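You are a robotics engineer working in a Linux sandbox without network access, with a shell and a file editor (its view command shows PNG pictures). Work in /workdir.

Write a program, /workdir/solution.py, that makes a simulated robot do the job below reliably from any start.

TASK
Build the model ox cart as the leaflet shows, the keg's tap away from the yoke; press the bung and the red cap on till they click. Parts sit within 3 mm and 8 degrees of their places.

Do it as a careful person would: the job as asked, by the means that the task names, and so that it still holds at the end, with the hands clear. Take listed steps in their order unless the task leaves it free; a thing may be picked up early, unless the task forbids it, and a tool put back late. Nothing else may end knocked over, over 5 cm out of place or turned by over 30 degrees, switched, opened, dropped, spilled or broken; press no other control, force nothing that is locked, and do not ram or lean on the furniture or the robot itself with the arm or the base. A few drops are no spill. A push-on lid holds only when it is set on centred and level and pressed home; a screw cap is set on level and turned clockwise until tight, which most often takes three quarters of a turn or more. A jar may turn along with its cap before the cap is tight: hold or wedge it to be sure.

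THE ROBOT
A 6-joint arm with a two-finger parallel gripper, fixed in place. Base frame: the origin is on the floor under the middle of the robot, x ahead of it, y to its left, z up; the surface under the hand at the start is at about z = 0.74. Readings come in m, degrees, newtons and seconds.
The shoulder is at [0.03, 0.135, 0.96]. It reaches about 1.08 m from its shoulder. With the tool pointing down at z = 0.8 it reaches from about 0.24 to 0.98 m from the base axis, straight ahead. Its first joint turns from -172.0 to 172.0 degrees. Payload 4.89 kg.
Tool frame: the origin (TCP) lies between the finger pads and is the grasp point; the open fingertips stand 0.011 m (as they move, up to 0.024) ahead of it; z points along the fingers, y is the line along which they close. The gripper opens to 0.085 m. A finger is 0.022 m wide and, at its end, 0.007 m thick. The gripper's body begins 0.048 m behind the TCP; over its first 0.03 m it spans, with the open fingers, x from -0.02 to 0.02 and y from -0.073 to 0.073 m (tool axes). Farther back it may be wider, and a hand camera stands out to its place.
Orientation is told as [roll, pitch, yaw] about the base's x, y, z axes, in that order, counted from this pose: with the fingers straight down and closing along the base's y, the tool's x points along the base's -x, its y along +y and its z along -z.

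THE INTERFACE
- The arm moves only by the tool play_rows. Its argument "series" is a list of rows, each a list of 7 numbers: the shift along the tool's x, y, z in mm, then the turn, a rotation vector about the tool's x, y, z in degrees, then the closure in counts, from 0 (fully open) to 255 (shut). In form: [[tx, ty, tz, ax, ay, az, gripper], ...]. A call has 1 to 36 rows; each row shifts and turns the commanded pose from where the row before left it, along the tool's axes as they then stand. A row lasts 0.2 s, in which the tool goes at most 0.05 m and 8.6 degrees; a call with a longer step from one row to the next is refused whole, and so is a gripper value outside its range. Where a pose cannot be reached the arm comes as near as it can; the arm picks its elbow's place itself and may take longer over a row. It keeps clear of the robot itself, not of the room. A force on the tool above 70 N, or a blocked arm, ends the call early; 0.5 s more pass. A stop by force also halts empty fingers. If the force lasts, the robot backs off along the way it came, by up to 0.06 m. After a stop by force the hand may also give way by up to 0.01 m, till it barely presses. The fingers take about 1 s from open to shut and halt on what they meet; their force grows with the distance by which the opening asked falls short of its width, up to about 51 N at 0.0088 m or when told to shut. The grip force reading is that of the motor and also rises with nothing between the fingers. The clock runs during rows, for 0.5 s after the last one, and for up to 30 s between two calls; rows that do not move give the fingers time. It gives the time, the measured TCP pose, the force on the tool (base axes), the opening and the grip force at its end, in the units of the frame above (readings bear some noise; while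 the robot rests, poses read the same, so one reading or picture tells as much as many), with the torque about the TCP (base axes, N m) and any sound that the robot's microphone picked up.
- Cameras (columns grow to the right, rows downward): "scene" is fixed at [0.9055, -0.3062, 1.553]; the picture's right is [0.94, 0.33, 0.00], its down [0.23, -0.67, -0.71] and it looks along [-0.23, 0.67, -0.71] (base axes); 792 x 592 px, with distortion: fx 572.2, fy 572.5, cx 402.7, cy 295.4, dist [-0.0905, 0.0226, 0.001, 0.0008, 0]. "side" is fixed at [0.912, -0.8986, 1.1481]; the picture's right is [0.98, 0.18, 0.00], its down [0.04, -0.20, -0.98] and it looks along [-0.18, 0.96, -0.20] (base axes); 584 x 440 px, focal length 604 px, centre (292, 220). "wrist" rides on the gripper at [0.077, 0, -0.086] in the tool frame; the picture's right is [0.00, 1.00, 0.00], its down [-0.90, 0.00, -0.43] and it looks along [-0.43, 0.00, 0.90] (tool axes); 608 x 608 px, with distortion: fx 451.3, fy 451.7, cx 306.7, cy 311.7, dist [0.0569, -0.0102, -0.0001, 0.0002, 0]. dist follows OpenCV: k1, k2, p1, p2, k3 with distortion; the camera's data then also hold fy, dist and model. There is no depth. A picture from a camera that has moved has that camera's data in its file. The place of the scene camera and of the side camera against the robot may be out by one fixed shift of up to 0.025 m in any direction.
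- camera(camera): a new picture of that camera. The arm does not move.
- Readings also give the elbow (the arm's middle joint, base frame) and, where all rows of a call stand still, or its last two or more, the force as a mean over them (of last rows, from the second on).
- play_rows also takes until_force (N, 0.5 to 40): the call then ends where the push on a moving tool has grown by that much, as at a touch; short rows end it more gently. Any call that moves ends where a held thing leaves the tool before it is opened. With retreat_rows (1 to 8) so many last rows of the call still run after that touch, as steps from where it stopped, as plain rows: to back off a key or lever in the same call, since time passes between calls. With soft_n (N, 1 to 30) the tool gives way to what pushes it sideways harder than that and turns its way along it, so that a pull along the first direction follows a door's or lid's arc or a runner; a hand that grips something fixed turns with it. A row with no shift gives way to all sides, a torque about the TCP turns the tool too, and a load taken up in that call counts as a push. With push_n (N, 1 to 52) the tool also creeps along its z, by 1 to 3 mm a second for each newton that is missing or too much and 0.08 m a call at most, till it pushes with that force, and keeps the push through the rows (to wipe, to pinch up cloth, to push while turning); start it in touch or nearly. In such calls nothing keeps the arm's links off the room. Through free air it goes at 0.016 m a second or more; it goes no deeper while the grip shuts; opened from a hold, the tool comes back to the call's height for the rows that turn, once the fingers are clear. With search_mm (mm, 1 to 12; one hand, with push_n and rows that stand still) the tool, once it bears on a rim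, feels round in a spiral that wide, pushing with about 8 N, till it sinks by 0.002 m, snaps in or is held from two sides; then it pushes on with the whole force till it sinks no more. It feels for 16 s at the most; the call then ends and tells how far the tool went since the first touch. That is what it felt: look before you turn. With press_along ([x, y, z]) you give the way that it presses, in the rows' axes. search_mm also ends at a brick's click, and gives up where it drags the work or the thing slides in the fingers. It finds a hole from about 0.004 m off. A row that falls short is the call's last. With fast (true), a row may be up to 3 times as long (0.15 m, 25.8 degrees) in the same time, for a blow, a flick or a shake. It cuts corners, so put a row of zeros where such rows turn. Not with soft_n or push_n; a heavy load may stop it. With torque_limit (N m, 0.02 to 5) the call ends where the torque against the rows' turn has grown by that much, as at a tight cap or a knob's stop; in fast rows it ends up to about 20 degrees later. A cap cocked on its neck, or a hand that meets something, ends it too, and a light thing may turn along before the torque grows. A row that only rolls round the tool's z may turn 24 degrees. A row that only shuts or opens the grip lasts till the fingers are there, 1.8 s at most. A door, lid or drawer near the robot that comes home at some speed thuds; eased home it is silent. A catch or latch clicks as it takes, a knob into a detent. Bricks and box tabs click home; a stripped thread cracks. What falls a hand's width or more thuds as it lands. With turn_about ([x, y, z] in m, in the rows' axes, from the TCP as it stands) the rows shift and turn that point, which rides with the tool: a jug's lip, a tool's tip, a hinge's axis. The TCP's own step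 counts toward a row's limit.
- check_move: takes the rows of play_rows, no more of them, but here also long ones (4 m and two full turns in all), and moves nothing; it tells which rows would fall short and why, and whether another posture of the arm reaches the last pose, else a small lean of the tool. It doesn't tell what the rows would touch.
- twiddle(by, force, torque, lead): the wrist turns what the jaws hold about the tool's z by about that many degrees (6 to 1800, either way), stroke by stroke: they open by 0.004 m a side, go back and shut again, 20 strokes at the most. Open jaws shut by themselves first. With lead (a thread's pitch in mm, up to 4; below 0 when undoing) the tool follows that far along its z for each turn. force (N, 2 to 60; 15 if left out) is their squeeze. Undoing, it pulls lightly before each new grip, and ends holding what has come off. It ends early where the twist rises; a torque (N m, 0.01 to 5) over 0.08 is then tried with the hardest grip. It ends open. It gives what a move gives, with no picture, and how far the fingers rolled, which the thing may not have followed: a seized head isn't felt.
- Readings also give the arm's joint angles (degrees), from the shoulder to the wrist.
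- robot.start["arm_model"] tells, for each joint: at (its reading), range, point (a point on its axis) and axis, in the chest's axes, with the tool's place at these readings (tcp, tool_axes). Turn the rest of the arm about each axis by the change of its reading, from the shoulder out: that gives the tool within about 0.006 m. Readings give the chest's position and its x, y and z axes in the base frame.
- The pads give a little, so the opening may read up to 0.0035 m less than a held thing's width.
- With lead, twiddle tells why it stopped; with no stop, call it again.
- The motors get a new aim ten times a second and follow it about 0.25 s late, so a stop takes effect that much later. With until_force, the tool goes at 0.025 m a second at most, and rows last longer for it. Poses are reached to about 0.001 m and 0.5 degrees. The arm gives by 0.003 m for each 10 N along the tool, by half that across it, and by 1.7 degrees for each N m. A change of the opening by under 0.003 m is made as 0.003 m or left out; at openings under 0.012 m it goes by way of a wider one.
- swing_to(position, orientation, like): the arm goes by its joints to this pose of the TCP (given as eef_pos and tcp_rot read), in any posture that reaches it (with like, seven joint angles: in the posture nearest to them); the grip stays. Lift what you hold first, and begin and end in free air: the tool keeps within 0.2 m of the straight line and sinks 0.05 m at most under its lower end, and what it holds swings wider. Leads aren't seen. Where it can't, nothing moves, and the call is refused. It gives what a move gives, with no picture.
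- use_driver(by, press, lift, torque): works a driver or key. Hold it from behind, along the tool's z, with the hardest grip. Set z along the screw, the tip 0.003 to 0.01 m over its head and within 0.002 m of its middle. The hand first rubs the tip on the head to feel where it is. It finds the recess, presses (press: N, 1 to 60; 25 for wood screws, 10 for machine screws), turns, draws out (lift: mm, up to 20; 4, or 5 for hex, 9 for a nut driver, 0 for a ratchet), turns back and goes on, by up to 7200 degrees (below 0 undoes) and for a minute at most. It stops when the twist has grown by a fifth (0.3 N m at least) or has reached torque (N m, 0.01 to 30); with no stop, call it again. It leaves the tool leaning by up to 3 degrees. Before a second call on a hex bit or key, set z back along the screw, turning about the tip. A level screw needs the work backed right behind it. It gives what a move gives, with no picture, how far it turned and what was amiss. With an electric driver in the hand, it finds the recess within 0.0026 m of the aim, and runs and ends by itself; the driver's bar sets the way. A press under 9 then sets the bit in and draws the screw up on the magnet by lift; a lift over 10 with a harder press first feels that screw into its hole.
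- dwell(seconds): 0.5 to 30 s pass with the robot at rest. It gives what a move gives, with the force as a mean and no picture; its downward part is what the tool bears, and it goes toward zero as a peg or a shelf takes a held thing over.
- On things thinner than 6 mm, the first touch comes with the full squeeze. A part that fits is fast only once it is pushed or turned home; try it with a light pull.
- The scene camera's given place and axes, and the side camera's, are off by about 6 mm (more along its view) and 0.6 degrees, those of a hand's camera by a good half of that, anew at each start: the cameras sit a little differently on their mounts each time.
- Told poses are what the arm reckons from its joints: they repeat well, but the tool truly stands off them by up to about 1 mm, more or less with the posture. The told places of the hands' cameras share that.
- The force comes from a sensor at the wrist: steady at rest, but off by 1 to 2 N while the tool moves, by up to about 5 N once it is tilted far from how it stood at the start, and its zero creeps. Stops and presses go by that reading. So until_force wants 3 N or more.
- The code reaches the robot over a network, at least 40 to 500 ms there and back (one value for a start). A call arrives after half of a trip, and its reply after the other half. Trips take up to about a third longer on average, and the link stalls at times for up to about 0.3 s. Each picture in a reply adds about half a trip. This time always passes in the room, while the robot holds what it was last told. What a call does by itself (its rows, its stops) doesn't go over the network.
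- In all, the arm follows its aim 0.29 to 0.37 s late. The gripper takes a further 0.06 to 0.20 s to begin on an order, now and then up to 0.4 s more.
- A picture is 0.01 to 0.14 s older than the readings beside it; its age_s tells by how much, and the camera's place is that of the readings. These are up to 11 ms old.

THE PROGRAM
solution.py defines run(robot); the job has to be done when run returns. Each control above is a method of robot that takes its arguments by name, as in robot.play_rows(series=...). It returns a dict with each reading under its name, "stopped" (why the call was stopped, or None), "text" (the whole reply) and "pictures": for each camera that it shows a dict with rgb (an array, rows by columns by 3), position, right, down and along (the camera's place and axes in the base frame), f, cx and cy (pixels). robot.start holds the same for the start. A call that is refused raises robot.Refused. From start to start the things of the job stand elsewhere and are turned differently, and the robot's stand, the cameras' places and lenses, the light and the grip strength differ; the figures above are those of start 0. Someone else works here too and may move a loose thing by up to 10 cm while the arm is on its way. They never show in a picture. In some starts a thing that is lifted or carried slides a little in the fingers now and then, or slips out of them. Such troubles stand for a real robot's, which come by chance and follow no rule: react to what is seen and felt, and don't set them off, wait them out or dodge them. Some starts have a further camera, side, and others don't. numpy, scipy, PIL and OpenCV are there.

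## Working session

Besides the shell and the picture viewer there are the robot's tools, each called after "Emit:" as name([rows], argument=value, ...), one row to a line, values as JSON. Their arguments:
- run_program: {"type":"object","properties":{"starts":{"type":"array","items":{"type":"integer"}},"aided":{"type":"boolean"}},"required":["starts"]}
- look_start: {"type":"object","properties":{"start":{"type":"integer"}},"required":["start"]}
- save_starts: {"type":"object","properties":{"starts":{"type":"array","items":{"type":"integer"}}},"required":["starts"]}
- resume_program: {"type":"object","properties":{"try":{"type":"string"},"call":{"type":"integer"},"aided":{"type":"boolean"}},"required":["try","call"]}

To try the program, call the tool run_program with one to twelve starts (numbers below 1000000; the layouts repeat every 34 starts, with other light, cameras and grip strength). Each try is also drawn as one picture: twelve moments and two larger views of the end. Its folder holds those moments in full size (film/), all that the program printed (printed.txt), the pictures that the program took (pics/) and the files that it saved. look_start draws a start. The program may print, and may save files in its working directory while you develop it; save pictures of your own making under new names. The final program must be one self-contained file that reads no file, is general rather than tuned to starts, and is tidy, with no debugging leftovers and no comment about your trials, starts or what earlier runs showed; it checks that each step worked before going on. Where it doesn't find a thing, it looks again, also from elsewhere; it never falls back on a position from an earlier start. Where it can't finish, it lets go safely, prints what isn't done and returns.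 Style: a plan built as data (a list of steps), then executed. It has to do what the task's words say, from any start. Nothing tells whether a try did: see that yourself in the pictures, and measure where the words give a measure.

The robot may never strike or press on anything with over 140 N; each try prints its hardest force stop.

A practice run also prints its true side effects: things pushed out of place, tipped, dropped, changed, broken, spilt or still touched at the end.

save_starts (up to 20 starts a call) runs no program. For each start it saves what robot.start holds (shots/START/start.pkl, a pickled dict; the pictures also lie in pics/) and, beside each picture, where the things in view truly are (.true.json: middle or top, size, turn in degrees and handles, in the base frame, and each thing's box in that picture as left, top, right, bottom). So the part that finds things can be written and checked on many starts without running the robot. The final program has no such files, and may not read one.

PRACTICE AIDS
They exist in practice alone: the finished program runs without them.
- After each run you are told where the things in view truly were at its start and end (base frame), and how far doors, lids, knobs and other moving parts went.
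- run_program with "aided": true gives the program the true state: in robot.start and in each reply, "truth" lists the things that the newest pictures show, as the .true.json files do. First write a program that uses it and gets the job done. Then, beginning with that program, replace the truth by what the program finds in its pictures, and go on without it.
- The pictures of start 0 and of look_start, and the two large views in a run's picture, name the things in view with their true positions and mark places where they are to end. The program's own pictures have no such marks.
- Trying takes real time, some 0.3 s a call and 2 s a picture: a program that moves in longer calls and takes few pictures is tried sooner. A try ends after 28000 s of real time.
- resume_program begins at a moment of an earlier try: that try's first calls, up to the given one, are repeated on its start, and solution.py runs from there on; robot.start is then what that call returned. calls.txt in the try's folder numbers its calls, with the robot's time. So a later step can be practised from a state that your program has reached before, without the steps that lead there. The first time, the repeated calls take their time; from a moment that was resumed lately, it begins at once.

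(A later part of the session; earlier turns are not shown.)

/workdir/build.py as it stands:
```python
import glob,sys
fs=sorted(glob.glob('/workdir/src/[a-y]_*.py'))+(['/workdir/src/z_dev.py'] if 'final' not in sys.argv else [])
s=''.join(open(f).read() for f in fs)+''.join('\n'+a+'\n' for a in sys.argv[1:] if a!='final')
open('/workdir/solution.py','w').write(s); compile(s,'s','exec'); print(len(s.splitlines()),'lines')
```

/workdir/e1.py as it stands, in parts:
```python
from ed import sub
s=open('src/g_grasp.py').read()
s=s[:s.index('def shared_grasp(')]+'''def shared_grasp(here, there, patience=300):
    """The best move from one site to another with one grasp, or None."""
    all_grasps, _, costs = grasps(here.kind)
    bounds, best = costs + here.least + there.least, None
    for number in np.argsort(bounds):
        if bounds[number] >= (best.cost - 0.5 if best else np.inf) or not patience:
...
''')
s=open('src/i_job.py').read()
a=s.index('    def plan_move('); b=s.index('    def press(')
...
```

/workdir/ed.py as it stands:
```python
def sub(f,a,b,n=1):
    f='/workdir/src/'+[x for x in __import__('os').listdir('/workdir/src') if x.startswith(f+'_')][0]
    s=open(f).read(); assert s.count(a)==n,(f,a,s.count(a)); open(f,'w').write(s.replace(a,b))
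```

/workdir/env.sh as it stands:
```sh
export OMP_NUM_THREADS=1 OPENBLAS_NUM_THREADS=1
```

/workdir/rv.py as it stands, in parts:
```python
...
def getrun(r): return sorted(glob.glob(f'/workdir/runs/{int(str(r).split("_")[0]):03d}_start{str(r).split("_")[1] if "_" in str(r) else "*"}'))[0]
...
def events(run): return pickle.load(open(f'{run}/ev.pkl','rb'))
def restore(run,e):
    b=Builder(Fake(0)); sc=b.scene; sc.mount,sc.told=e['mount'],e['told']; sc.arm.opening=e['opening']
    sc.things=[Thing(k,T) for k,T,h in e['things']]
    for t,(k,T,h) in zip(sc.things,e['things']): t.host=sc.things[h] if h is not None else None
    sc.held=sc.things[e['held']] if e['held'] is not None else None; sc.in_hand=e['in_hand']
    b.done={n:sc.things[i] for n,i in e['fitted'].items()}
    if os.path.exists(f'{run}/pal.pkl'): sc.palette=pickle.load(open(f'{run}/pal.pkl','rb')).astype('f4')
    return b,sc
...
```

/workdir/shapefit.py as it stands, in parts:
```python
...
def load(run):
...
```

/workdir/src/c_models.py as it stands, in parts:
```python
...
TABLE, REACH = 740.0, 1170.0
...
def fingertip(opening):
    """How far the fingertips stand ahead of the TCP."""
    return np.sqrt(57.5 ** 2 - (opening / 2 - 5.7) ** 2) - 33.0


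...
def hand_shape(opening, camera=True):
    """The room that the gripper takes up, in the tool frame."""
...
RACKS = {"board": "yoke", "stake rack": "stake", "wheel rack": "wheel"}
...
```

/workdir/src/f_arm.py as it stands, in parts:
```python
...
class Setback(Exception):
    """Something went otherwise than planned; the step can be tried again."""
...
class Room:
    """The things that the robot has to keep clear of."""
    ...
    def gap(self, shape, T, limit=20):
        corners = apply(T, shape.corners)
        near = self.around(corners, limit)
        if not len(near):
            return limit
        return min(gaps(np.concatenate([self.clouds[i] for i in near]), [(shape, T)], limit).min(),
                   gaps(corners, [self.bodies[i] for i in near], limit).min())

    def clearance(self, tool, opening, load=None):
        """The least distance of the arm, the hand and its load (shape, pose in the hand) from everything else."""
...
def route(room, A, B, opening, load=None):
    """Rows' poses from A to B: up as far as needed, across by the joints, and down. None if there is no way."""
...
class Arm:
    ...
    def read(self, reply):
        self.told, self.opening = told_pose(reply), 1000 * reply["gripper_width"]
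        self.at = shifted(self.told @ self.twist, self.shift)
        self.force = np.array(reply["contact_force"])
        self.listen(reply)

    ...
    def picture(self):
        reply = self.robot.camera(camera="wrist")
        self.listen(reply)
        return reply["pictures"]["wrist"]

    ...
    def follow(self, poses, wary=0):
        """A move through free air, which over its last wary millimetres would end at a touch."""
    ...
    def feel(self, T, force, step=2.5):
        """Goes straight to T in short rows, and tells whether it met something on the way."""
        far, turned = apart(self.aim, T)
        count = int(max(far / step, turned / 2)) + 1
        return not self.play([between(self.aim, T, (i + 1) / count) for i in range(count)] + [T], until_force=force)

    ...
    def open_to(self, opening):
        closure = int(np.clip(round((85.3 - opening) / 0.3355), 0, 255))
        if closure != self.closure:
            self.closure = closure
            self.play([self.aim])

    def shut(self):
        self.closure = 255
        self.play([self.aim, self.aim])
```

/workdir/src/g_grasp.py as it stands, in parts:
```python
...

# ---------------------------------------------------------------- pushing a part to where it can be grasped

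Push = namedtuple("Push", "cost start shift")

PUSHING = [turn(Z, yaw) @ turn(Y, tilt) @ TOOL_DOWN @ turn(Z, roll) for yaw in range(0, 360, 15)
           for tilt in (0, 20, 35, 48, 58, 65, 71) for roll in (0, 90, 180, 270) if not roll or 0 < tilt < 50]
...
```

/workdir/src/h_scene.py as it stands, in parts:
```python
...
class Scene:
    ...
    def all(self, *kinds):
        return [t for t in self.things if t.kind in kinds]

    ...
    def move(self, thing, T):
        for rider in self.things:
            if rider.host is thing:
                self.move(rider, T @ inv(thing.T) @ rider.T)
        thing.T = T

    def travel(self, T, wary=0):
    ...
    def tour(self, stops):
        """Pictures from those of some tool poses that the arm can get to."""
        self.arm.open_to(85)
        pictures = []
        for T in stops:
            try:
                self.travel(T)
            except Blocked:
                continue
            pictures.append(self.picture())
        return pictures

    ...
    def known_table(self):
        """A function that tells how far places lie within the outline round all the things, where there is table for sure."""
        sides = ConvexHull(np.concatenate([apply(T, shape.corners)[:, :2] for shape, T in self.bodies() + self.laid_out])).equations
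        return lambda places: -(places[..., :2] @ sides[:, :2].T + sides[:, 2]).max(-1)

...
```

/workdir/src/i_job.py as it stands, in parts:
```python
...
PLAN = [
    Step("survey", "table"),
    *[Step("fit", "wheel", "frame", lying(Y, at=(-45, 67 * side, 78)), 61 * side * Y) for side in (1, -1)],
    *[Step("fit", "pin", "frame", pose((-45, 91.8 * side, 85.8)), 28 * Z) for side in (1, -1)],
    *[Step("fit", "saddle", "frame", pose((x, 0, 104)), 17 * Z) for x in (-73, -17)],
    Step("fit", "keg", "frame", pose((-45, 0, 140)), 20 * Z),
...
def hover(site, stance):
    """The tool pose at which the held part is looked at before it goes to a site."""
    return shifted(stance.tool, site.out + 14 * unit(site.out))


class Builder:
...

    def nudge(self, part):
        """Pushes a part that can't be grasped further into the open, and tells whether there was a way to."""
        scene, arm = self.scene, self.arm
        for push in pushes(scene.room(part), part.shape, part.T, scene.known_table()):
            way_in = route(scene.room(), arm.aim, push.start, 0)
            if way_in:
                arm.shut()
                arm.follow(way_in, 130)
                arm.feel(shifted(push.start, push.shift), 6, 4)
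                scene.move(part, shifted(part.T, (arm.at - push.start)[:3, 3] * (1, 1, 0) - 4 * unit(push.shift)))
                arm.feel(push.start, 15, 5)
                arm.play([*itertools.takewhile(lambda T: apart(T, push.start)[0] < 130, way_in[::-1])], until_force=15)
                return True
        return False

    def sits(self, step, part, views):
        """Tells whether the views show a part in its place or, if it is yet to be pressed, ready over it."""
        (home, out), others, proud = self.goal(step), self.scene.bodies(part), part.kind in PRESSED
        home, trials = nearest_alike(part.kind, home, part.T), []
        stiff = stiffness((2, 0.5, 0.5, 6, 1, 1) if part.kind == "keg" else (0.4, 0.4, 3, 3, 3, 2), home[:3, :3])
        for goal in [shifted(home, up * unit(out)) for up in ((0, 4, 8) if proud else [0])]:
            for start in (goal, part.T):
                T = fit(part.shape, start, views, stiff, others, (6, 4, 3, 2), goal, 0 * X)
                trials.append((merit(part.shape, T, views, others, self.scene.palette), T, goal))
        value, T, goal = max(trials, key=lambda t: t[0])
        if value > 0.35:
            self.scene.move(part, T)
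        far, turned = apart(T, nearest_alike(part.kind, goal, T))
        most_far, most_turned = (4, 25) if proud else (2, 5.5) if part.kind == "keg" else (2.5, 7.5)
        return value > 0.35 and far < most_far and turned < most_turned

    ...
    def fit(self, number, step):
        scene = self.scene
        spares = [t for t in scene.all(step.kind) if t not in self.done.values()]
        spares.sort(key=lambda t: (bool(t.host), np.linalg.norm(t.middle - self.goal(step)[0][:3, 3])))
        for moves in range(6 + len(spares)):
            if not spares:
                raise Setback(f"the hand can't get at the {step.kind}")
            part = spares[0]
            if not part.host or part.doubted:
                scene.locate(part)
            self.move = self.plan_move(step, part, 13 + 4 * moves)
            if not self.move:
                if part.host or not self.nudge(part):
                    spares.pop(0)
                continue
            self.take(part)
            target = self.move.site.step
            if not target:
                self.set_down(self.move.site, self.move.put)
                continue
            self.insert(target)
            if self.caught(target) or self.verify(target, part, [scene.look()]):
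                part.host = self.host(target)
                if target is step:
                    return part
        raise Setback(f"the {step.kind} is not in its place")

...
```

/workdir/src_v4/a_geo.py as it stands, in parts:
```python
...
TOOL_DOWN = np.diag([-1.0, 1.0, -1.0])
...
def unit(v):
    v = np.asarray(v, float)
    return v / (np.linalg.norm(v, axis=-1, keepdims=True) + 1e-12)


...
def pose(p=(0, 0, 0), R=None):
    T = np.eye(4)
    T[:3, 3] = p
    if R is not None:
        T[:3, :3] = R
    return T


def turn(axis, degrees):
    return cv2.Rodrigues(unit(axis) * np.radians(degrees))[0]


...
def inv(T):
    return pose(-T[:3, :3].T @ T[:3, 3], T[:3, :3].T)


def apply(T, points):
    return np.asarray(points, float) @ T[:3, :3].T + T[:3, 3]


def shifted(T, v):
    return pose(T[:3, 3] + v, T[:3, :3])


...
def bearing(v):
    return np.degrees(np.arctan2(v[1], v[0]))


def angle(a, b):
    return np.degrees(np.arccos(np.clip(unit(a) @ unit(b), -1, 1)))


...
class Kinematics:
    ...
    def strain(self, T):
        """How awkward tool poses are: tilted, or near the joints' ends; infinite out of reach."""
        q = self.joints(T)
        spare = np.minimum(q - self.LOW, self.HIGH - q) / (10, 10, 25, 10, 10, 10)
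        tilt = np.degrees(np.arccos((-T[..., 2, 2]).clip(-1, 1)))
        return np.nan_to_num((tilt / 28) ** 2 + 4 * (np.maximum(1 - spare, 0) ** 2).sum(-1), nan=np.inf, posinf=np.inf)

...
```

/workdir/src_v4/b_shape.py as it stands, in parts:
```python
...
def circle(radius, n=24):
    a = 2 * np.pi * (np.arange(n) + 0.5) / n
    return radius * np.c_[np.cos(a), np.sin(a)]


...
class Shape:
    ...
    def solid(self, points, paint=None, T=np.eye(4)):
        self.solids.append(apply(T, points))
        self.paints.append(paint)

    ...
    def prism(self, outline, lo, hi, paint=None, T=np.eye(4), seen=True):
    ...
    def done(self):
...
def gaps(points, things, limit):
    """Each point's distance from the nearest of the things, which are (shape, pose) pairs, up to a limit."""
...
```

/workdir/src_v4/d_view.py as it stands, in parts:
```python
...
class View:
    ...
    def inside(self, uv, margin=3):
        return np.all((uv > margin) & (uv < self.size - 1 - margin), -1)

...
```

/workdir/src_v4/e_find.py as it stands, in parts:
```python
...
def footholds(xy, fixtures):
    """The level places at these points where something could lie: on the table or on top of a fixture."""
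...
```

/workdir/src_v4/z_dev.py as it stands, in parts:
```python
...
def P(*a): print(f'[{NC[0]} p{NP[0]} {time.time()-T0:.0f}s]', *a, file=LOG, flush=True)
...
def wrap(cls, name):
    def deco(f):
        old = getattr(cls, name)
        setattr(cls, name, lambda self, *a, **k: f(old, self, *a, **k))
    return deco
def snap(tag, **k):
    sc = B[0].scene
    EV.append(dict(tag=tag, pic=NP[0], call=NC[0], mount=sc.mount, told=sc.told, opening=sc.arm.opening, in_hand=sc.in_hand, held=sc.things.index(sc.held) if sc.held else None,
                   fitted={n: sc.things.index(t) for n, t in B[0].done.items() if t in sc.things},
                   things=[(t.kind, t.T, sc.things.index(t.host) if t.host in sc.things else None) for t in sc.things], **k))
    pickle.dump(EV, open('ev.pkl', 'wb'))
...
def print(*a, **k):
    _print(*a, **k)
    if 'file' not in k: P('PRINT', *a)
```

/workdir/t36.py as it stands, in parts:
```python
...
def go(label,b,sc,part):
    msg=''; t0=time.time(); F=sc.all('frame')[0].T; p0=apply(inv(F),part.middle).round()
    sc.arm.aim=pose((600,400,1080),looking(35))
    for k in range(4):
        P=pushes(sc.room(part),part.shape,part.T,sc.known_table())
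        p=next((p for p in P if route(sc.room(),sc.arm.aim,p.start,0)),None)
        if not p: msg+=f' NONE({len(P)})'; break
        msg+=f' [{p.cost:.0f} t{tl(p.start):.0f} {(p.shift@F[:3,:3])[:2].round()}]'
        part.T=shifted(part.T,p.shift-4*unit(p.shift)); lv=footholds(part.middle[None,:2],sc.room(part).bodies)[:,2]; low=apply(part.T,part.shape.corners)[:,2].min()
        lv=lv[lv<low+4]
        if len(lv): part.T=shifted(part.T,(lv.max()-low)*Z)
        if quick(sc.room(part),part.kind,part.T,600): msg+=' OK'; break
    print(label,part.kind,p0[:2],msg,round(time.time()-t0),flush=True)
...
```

View /workdir/v/a.png

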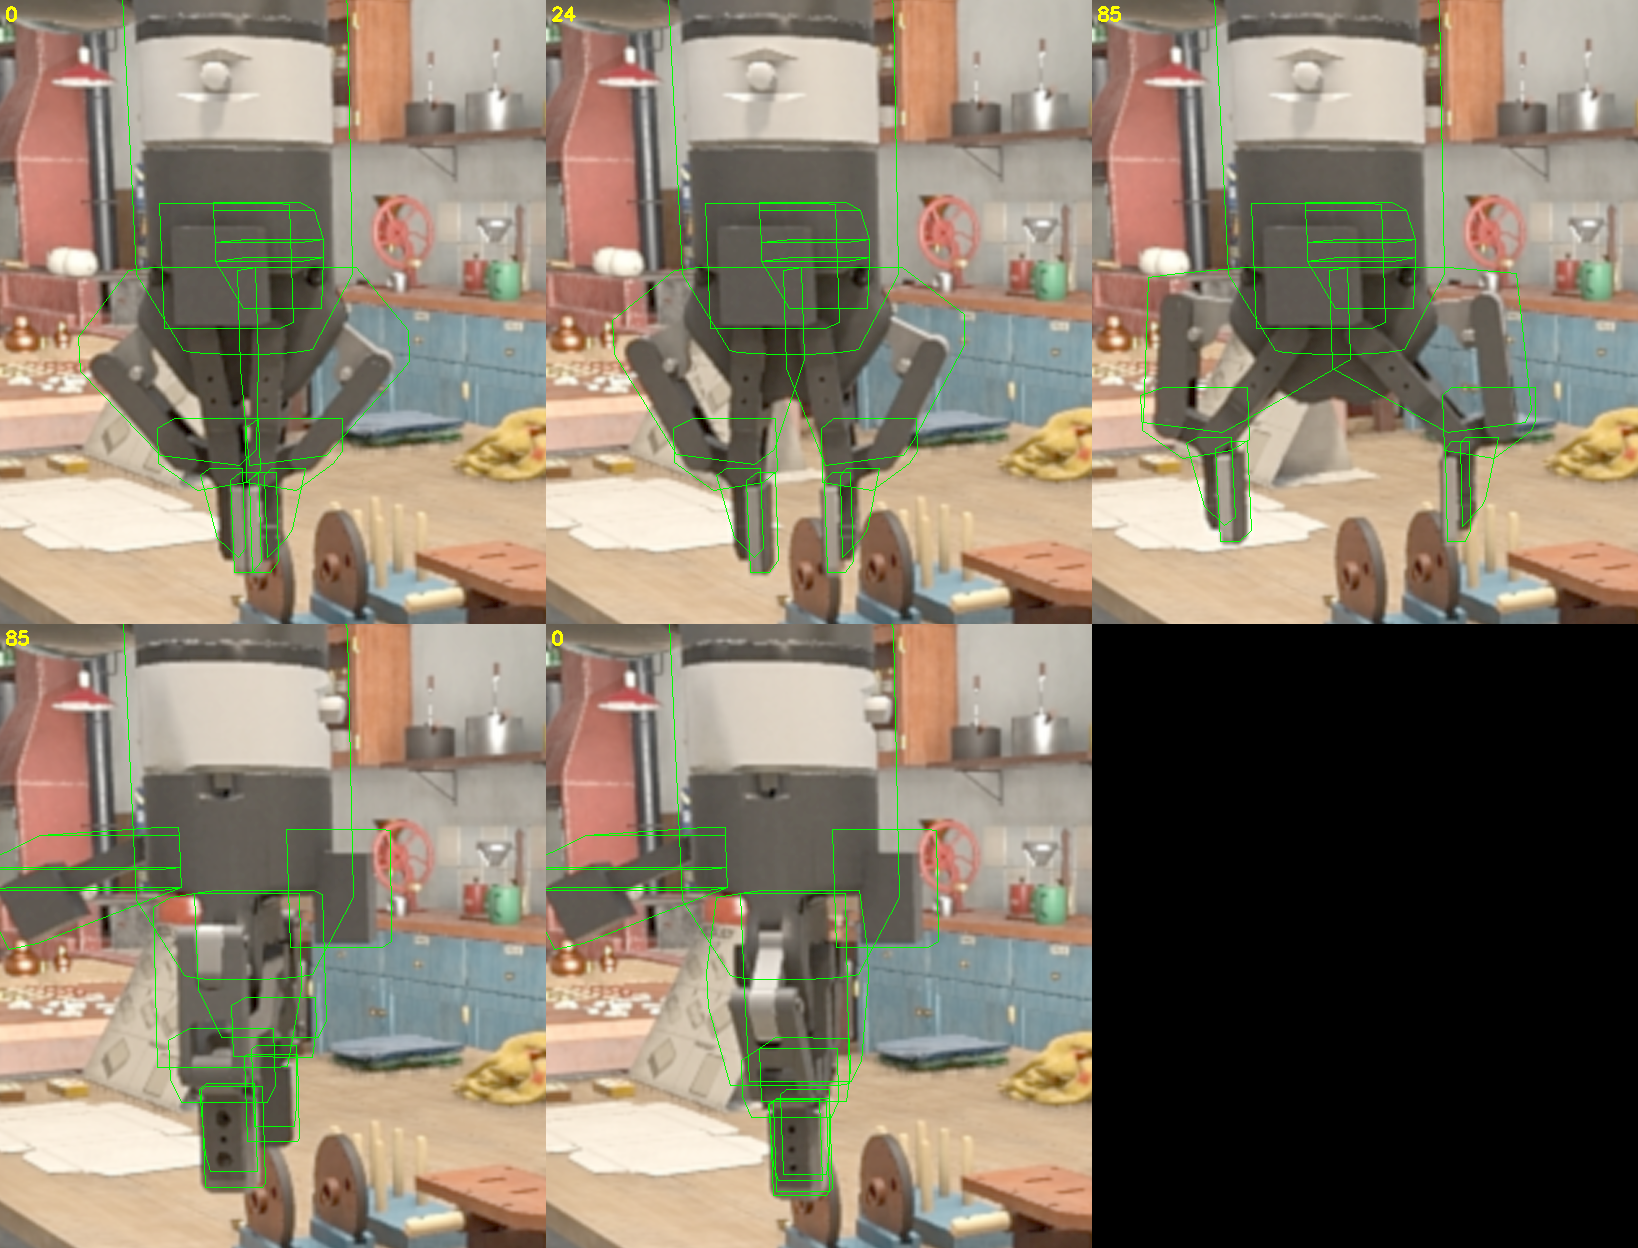

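```bash
cd /workdir && . ./env.sh && python - <<'E'
from ed import sub
sub('c','''        s.prism([(-124, 30), (-100, 30), (-77, 91), (-108, 104), (-121, 76)][::-1], -18, 18, T=pose(R=np.c_[Z, X, Y]), seen=False)
''','''        s.solid([(x, y, z) for y in (-18, 18) for x, z in [(30, -124), (30, -100), (91, -77), (104, -108), (76, -121)]])
''')
E
cat > t38.py <<'E'
from t34 import *
run=getrun('17_4'); e=[e for e in events(run) if e['pic']==68][-1]; b,sc=restore(run,e); part=[t for t in sc.all('pin') if t not in b.done.values()][0]
room=sc.room(part); F=sc.all('frame')[0].T; foot=apply(part.T,part.shape.dots.mean(0)); foot[2]=TABLE+14.6; print(apply(inv(F),foot))
hand=hand_shape(0); out=[]
for R in PUSHING:
    T=pose(foot + (3 + np.abs(R[2]) @ (11, 7.5, 0)) * Z - fingertip(0) * R[:, 2], R)
    c=room.clearance(T,0); g=room.gap(hand,T)
    if g>1.5: out.append((round(angle(R[:,2],-Z)),round(bearing(-R[:,2]@F[:3,:3])),round(R[2,0],1),round(g,1),round(c,1)))
print(sorted(out))
E
python t38.py
```

```text
[ 21.56 -29.9   15.34]
[(58, -47, np.float64(0.8), np.float64(3.7), np.float64(3.7)), (65, -47, np.float64(0.9), np.float64(3.7), -inf), (65, -32, np.float64(0.9), np.float64(3.7), -inf)]
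```

```bash
cd /workdir && . ./env.sh && python - <<'E'
from ed import sub
s=open('src/g_grasp.py').read(); s=s[:s.index('\n\n# ---------------------------------------------------------------- pushing')]
s+='''

# ---------------------------------------------------------------- getting a part out of a corner

# From start the tool goes by shift, with the part in a rough pinch or, if the opening is 0, ahead of the shut fingers.
Nudge = namedtuple("Nudge", "cost start opening shift")

SLANTS = [turn(Z, yaw) @ turn(Y, tilt) @ TOOL_DOWN @ turn(Z, roll) for yaw in range(0, 360, 10)
          for tilt in (0, 20, 35, 45, 52, 58, 64, 70) for roll in (0, 90, 180, 270) if not roll or tilt in (20, 35)]


def openness(places, bodies):
    """Up to 1: how much room there is for the hand above some places, and how well it reaches them."""
    cone = np.mean([gaps(places + up * Z, bodies, 0.75 * up) / (0.75 * up) for up in (12, 28, 55, 80, 110)], 0)
    return cone - np.maximum(np.linalg.norm(places[:, :2], axis=1) - 920, 0) / 400


class Corner:
    """Finds ways to slide a part into the open. inside tells how far places lie within the known part of the table."""

    def __init__(self, room, shape, T, inside):
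        self.room, self.part, self.points = room, Room(None, [(shape, T)]), apply(T, np.r_[shape.dots, shape.cloud])
        self.foot, self.ways = self.under(apply(T, shape.dots.mean(0)), self.points[:, 2].min() + 6), []
        snug = min(room.gap(shape, shifted(T, 3 * Z)), 0.5) - 1
        for way in map(heading, range(0, 360, 15)):
            places = [self.foot]
            while len(places) < 13 and places[-1][2] == self.foot[2]:
                shift = 10 * len(places) * way
                if inside(self.foot + shift) < min(inside(self.foot), 20) or room.gap(shape, shifted(T, shift + 3 * Z)) < snug:
                    break
                places.append(self.under(self.foot + shift, self.foot[2] + 1))
            gains = 40 * openness(np.array(places), room.bodies) - np.arange(len(places)) / 10
            if gains.max() > gains[0] + 1:
                self.ways.append((way, gains[:gains.argmax() + 1] - gains[0]))

    def under(self, point, top):
        levels = footholds(point[None, :2], self.room.bodies)[:, 2]
        return np.r_[point[:2], max([TABLE, *levels[levels < top]])]

    def stand(self, point, R, opening):
        """The tool pose with the fingertips just off the ground below a point."""
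        height = self.foot[2] + 2.5 + np.abs(R[2]) @ (11, 7.5 + opening / 2, 0)
        return pose(np.r_[point[:2], height] - fingertip(0.7 * opening) * R[:, 2], R)

    def slide(self, cost, start, opening, way, gains):
        """The best nudge, if any, from a start along one of the ways."""
        shifts = [(10 * n + 4 * (n > 0 and not opening)) * way for n in range(len(gains))]
        free = list(itertools.takewhile(lambda gap: gap > 1.2, (self.room.clearance(shifted(start, s), opening) for s in shifts)))
        n = np.argmax([0, *gains[1:len(free)]])
        return [Nudge(cost - gains[n] + 4 / min(free[:n + 1]), start, opening, shifts[n])] if gains[n] > 1 else []

    def pushes(self, R):
        found = []
        for (way, gains), aside in itertools.product(self.ways, (0, 6, -6)):
            start = self.stand(self.foot + aside * np.cross(Z, way), R, 0)
            while (gap := self.part.gap(hand_shape(0), start, 4)) < 3:
                start = shifted(start, (gap - 5) * way)
            found += self.slide(2 + abs(aside) / 4, start, 0, way, gains)
        return found

    def drags(self, R):
        found = []
        for point in [self.foot, *self.points[np.argmax(self.points[:, :2] @ circle(1, 6).T, 0)] * 0.6 + 0.4 * self.foot]:
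            x, y, z = apply(inv(self.stand(point, R, 20)), self.points).T
            between_pads = (np.abs(x) < 13) & (z < fingertip(20) + 2)
            if ((np.abs(x) < 9) & (z < fingertip(20) - 3)).any():
                lo, hi = y[between_pads].min(), y[between_pads].max()
                opening = round(hi - lo + 6)
                start = self.stand(point + (lo + hi) / 2 * R[:, 1], R, min(opening, 85))
                if opening < 75 and self.room.clearance(start, opening) > 1.2 and self.part.gap(hand_shape(opening), start, 2) > 1:
                    cost = np.linalg.norm((point - self.foot)[:2]) / 20
                    found += [nudge for way, gains in self.ways for nudge in self.slide(cost, start, opening, way, gains)]
        return found

    def nudges(self):
        """Some of the best nudges, the best first."""
        tools, found = [self.stand(self.foot, R, 0) for R in SLANTS], []
        strains = self.room.kinematics.strain(np.array(tools))
        for number in np.argsort(strains)[:np.isfinite(strains).sum() if self.ways else 0]:
            if self.room.gap(hand_shape(0), tools[number]) > -6:
                some = self.drags(SLANTS[number]) + self.pushes(SLANTS[number])
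                found += [n._replace(cost=n.cost + strains[number]) for n in sorted(some, key=lambda n: n.cost)[:2]]
            if len(found) > 60:
                break
        return sorted(found, key=lambda nudge: nudge.cost)
'''
open('src/g_grasp.py','w').write(s)
s=open('src/i_job.py').read(); a=s.index('    def nudge(self, part):'); b=s.index('    def sits(')
s=s[:a]+'''    def nudge(self, part):
        """Slides a part that can't be grasped further into the open, and tells whether there was a way to."""
        scene, arm = self.scene, self.arm
        for _, start, opening, shift in Corner(scene.room(part), part.shape, part.T, scene.known_table()).nudges():
            way_in = route(scene.room(), arm.aim, start, opening)
            if not way_in:
                continue
            arm.open_to(opening)
            arm.follow(way_in, 130)
            arm.shut()
            arm.feel(shifted(start, shift), 7, 4)
            arm.open_to(opening)
            scene.move(part, shifted(part.T, (arm.at - start)[:3, 3] * (1, 1, 0)))
            arm.feel(shifted(arm.aim, 25 * Z if opening and scene.room().clearance(shifted(arm.aim, 25 * Z), opening) > 0 else -5 * unit(shift)), 10)
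            return True
        return False

'''+s[b:]
open('src/i_job.py','w').write(s)
sub('h','''        self.arm.open_to(85)
        pictures = []
''','''        pictures = []
''')
sub('h','''                continue
            pictures.append(self.picture())''','''                continue
            self.arm.open_to(85)
            pictures.append(self.picture())''')
E
python - <<'E'
s=open('/workdir/t36.py').read()
s=s.replace("P=pushes(sc.room(part),part.shape,part.T,sc.known_table())","P=Corner(sc.room(part),part.shape,part.T,sc.known_table()).nudges()").replace("p.start,0)","p.start,p.opening)")
s=s.replace("t{tl(p.start):.0f}","t{tl(p.start):.0f} o{p.opening} n{sum(q.opening>0 for q in P)}/{sum(q.opening==0 for q in P)}").replace("p.shift-4*unit(p.shift)","p.shift-4*unit(p.shift)*(p.opening==0)")
open('/workdir/t36.py','w').write(s)
E
python build.py; timeout 560 python t36.py 17_4:68 17_11:43 "range(16)"
```

```text
2204 lines
17_4:68 pin [ 27. -31.]  [-13 t45 o16 n16/0 [102. -63.]] OK 5
17_11:43 pin [  18. -107.]  [-10 t35 o27 n58/4 [ 62. -51.]] OK 13
0 drop wheel [-28.  86.]  [-3 t35 o0 n0/62 [-63.  12.]] OK 5
1 drop wheel [ 35. -20.]  NONE(0) 3
2 drop wheel [-20.  86.]  [-0 t35 o0 n0/61 [-74.   2.]] OK 5
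3 drop pin [-34. 123.]  [-12 t20 o23 n26/35 [120.   4.]] OK 8
4 drop pin [-125.    8.]  [5 t52 o0 n8/8 [38. 86.]] OK 6
5 drop pin [  2. -45.]  NONE(0) 2
6 drop pin [-92. -24.]  [-8 t52 o28 n24/2 [-58. -69.]] OK 7
7 drop pin [-84. -60.]  [-16 t45 o36 n12/1 [-62. -33.]] OK 10
8 drop pin [ -4. -15.]  NONE(0) 1
9 drop pin [-118.    4.]  [-9 t35 o48 n42/6 [-37.  93.]] OK 15
10 drop pin [ 38. -27.]  [-12 t52 o48 n8/6 [ 86. -69.]] OK 5
11 drop pin [-104.   34.]  [-4 t35 o22 n28/0 [-23.  44.]] OK 7
12 drop pin [-12. -47.]  NONE(0) 3
13 drop pin [ 31. -21.]  [-12 t45 o20 n10/0 [103. -62.]] OK 4
14 drop pin [ 9. 62.]  [-22 t35 o13 n46/16 [116.  29.]] OK 10
15 drop pin [24. 22.]  [-12 t45 o14 n16/0 [101.  65.]] OK 5
```

```bash
cd /workdir && . ./env.sh && python -c "
import pickle; print(len(pickle.load(open('v/cases.pkl','rb'))))"; timeout 570 python t36.py "range(16,91)" 2>&1 | cut -c1-130
```

```text
91
16 drop saddle [-104.    0.]  [-8 t45 o44 n32/0 [-51. -97.]] OK 11
17 drop saddle [-130.  -75.]  [-7 t20 o57 n62/0 [-19. -23.]] OK 5
18 drop saddle [ 3. 42.]  [6 t52 o0 n0/14 [ -6. -13.]] NONE(0) 5
19 drop saddle [37. 57.]  [-14 t20 o64 n62/0 [94. 33.]] OK 12
20 drop saddle [-85. -31.]  [1 t52 o23 n8/0 [-70.   2.]] OK 3
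21 drop saddle [57. -1.]  [5 t58 o0 n0/10 [38. 39.]] [-12 t20 o58 n62/0 [34. 61.]] OK 20
22 drop saddle [-22. -38.]  NONE(0) 1
23 drop saddle [ 9. -9.]  NONE(0) 1
24 drop saddle [10.  9.]  NONE(0) 1
25 drop saddle [ 4. 36.]  NONE(0) 1
26 drop saddle [ 19. -49.]  [-17 t35 o37 n50/9 [ 99. -47.]] OK 14
27 drop saddle [-24. -68.]  [5 t52 o25 n8/0 [-10.  -3.]] [6 t45 o0 n0/30 [ 7. 12.]] NONE(0) 6
28 drop saddle [ 1. 29.]  NONE(0) 2
29 drop saddle [-96. -23.]  [-7 t45 o65 n12/0 [-48. -76.]] OK 7
30 drop saddle [39. 25.]  NONE(6) 5
31 drop saddle [111. -17.]  [-19 t20 o35 n30/31 [ 22. -77.]] OK 12
32 drop saddle [-4. 10.]  NONE(0) 1
33 drop keg [31. 31.]  [-11 t35 o63 n23/0 [68. 43.]] OK 7
34 drop keg [-148.   31.]  [-7 t20 o71 n19/42 [-5. 60.]] OK 7
35 drop keg [58. 36.]  [-11 t35 o61 n14/0 [30. 63.]] OK 3
36 drop keg [36.  8.]  [-10 t52 o68 n6/2 [ 52. -97.]] OK 2
37 drop keg [75. 41.]  NONE(0) 3
38 drop keg [52. 39.]  [-14 t20 o72 n62/0 [58. 56.]] OK 12
39 drop keg [58. 39.]  [-13 t20 o70 n62/0 [79. 44.]] OK 13
40 drop keg [-147.   21.]  [-7 t20 o71 n9/53 [ 2. 70.]] OK 8
41 drop keg [65.  3.]  [-11 t45 o61 n25/2 [ 23. -87.]] OK 4
42 drop keg [-141.   15.]  [-7 t20 o71 n11/51 [-1. 70.]] OK 10
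43 drop keg [50.  1.]  [1 t58 o0 n2/10 [38. 75.]] OK 2
44 drop keg [74. 36.]  [-14 t20 o67 n62/0 [53. 59.]] OK 14
45 drop bung [-104.  -62.]  [-16 t35 o23 n40/22 [-51. -32.]] OK 20
46 drop bung [-77. -35.]  NONE(0) 1
47 drop bung [-89. -30.]  NONE(2) 4
48 drop bung [ 45. -15.]  [-13 t45 o24 n6/0 [ 91. -78.]] OK 5
49 drop bung [-55. -37.]  NONE(0) 2
50 drop bung [28. -6.]  [-2 t64 o24 n2/0 [ 21. -88.]] OK 3
51 drop bung [-11. -16.]  NONE(0) 2
52 drop bung [ -1. -12.]  NONE(0) 2
53 drop bung [ 18. -63.]  [-18 t35 o24 n38/24 [105. -32.]] OK 17
54 drop bung [-95.  84.]  [-14 t20 o24 n22/10 [-59.  11.]] OK 7
55 drop bung [27.  7.]  NONE(0) 2
56 drop bung [ -2. -21.]  NONE(0) 2
57 drop bung [55. -1.]  [-13 t45 o27 n10/0 [ 85. -85.]] OK 6
58 drop bung [-46.  92.]  [-17 t35 o23 n51/10 [120.   6.]] OK 10
59 drop stake [-129.   -5.]  [5 t58 o0 n0/13 [-26. -59.]] OK 7
60 drop stake [ 51. -21.]  [-14 t35 o32 n34/1 [ 94. -75.]] OK 10
61 drop stake [45. -9.]  [-12 t45 o19 n8/1 [ 62. -91.]] OK 4
62 drop stake [-7. 33.]  NONE(0) 1
63 drop stake [-88. -68.]  [-20 t35 o66 n56/6 [-43. -25.]] OK 19
64 drop stake [-91. -20.]  NONE(5) 4
65 drop stake [ 62. -25.]  [-10 t52 o0 n0/12 [ 31. -78.]] OK 6
66 drop stake [ 24. -22.]  NONE(0) 3
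67 drop stake [-103.   66.]  [-5 t52 o26 n4/14 [-51. -48.]] OK 11
68 drop stake [ 0. 26.]  NONE(0) 2
69 drop stake [-110.   52.]  [-10 t35 o37 n14/20 [-35.  36.]] OK 6
70 drop stake [3. 5.]  NONE(0) 2
71 drop stake [130.  -8.]  [-17 t20 o44 n42/20 [ -3. -90.]] OK 11
72 drop stake [ 99. -23.]  [-15 t35 o74 n58/4 [ 40. -69.]] OK 9
73 moved stake [  14. -283.]  [-8 t20 o62 n6/56 [12. 79.]] OK 7
74 drop yoke [ 81. -51.]  [-10 t35 o34 n12/49 [ 53. -45.]] OK 15
75 drop yoke [61. 86.]  [-4 t20 o69 n44/18 [70.  6.]] OK 13
76 drop yoke [82. 77.]  [-4 t20 o69 n52/9 [47. 17.]] OK 12
77 drop yoke [190. -38.]  [-7 t20 o26 n15/47 [ -2. -60.]] OK 8
78 drop yoke [74. 36.]  [-6 t20 o60 n6/0 [38. 13.]] OK 4
79 moved yoke [534.  49.]  [-3 t20 o30 n44/18 [ -2. -60.]] OK 4
80 moved yoke [485.  64.]  [-3 t20 o57 n20/0 [-13. -69.]] OK 8
81 drop cap [22. 39.]  [-9 t58 o22 n14/6 [44. 55.]] OK 8
82 drop cap [ 60. -33.]  [-6 t52 o24 n6/1 [  5. -60.]] OK 5
83 drop cap [117.  49.]  [-10 t35 o27 n12/0 [-54.  45.]] OK 6
84 drop cap [94. 24.]  NONE(2) 3
85 drop cap [66. 37.]  NONE(3) 5
86 drop cap [58. 13.]  NONE(0) 2
87 drop cap [98. 29.]  [-6 t35 o24 n18/4 [-40.  69.]] OK 5
88 drop cap [ 56. -13.]  NONE(0) 3
89 drop cap [ 18. -49.]  [-13 t52 o23 n15/20 [ 52. -47.]] OK 9
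90 moved cap [96. 50.]  [-4 t20 o26 n57/3 [-25.  43.]] OK 6
```

```bash
cd /workdir && . ./env.sh && python - <<'E'
from ed import sub
sub('f','''            ups.append(shifted(found[-1], -25 * T[:3, 2]))
''','''            ups += [shifted(found[-1], -25 * T[:3, 2]), shifted(found[-1], Z - 25 * unit(T[:3, 2] * (1, 1, 0)))]
''')
sub('f','''        while found[-1][2, 3] < TABLE + 400:''','''        while found[-1][2, 3] < TABLE + 400 and len(found) < 24:''')
sub('z','''@wrap(Builder, 'sight')''','''@wrap(Builder, 'nudge')
def _(old, s, part):
    F = s.scene.all('frame')[0].T; P('nudge', part.kind, apply(inv(F), part.middle)); snap('nudge'); r = old(s, part); P('  nudged', r, apply(inv(F), part.middle), s.arm.opening, round(angle(s.arm.aim[:3, 2], -Z))); return r
@wrap(Builder, 'sight')''')
E
cat > chaos.py <<'E'
TRIES = 4
RNG = [None]; DROPPED = set()
@wrap(Builder, 'insert')
def _(old, s, step):
    sc, arm = s.scene, s.arm
    if RNG[0] is None: RNG[0] = np.random.default_rng(int(sc.all('frame')[0].T[0, 3]) // 5 + SALT)
    rng = RNG[0]
    if step.host not in RACKS and step.kind not in DROPPED and step.kind in CHAOS:
        DROPPED.add(step.kind)
        T = hover(s.move.site, s.move.put); back = (arm.aim - T)[:3, 3] * (1, 1, 0)
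        T = shifted(T, rng.uniform(10, 130) * unit(back)); T[2, 3] = max(T[2, 3], TABLE + 185)
        sc.travel(T); arm.open_to(arm.opening + 12); arm.shut(); arm.open_to(0)
        P('CHAOS', step.kind, apply(inv(sc.all('frame')[0].T), T[:3, 3]))
        raise Setback('let go on purpose')
    return old(s, step)
@wrap(Builder, 'build')
def _(old, s):
    skipped = []
    while True:
        left = old(s)
        if not left or PLAN[left[0]].kind not in ('pin', 'bung', 'stake'): return skipped + left
        n = left[0]; skipped.append(n); P('SKIP', PLAN[n].action, PLAN[n].kind)
        gone = [t for t in s.scene.all(PLAN[n].kind) if t not in s.done.values() and not t.host]
        for m in range(n, n + 1 + (PLAN[n].kind == 'bung' and PLAN[n].action == 'fit')): s.done[m] = gone[0] if gone else None; PLAN[m] = PLAN[m]._replace(action='skip')
E
python build.py "CHAOS = ('pin','saddle','bung','stake','yoke','cap'); SALT = 0
$(cat chaos.py)"; timeout 300 python t36.py "[30,47,64,84,85]"
```

```text
2233 lines
30 drop saddle [39. 25.]  NONE(6) 5
47 drop bung [-89. -30.]  NONE(2) 4
64 drop stake [-91. -20.]  NONE(5) 4
84 drop cap [94. 24.]  NONE(2) 3
85 drop cap [66. 37.]  NONE(3) 5
```

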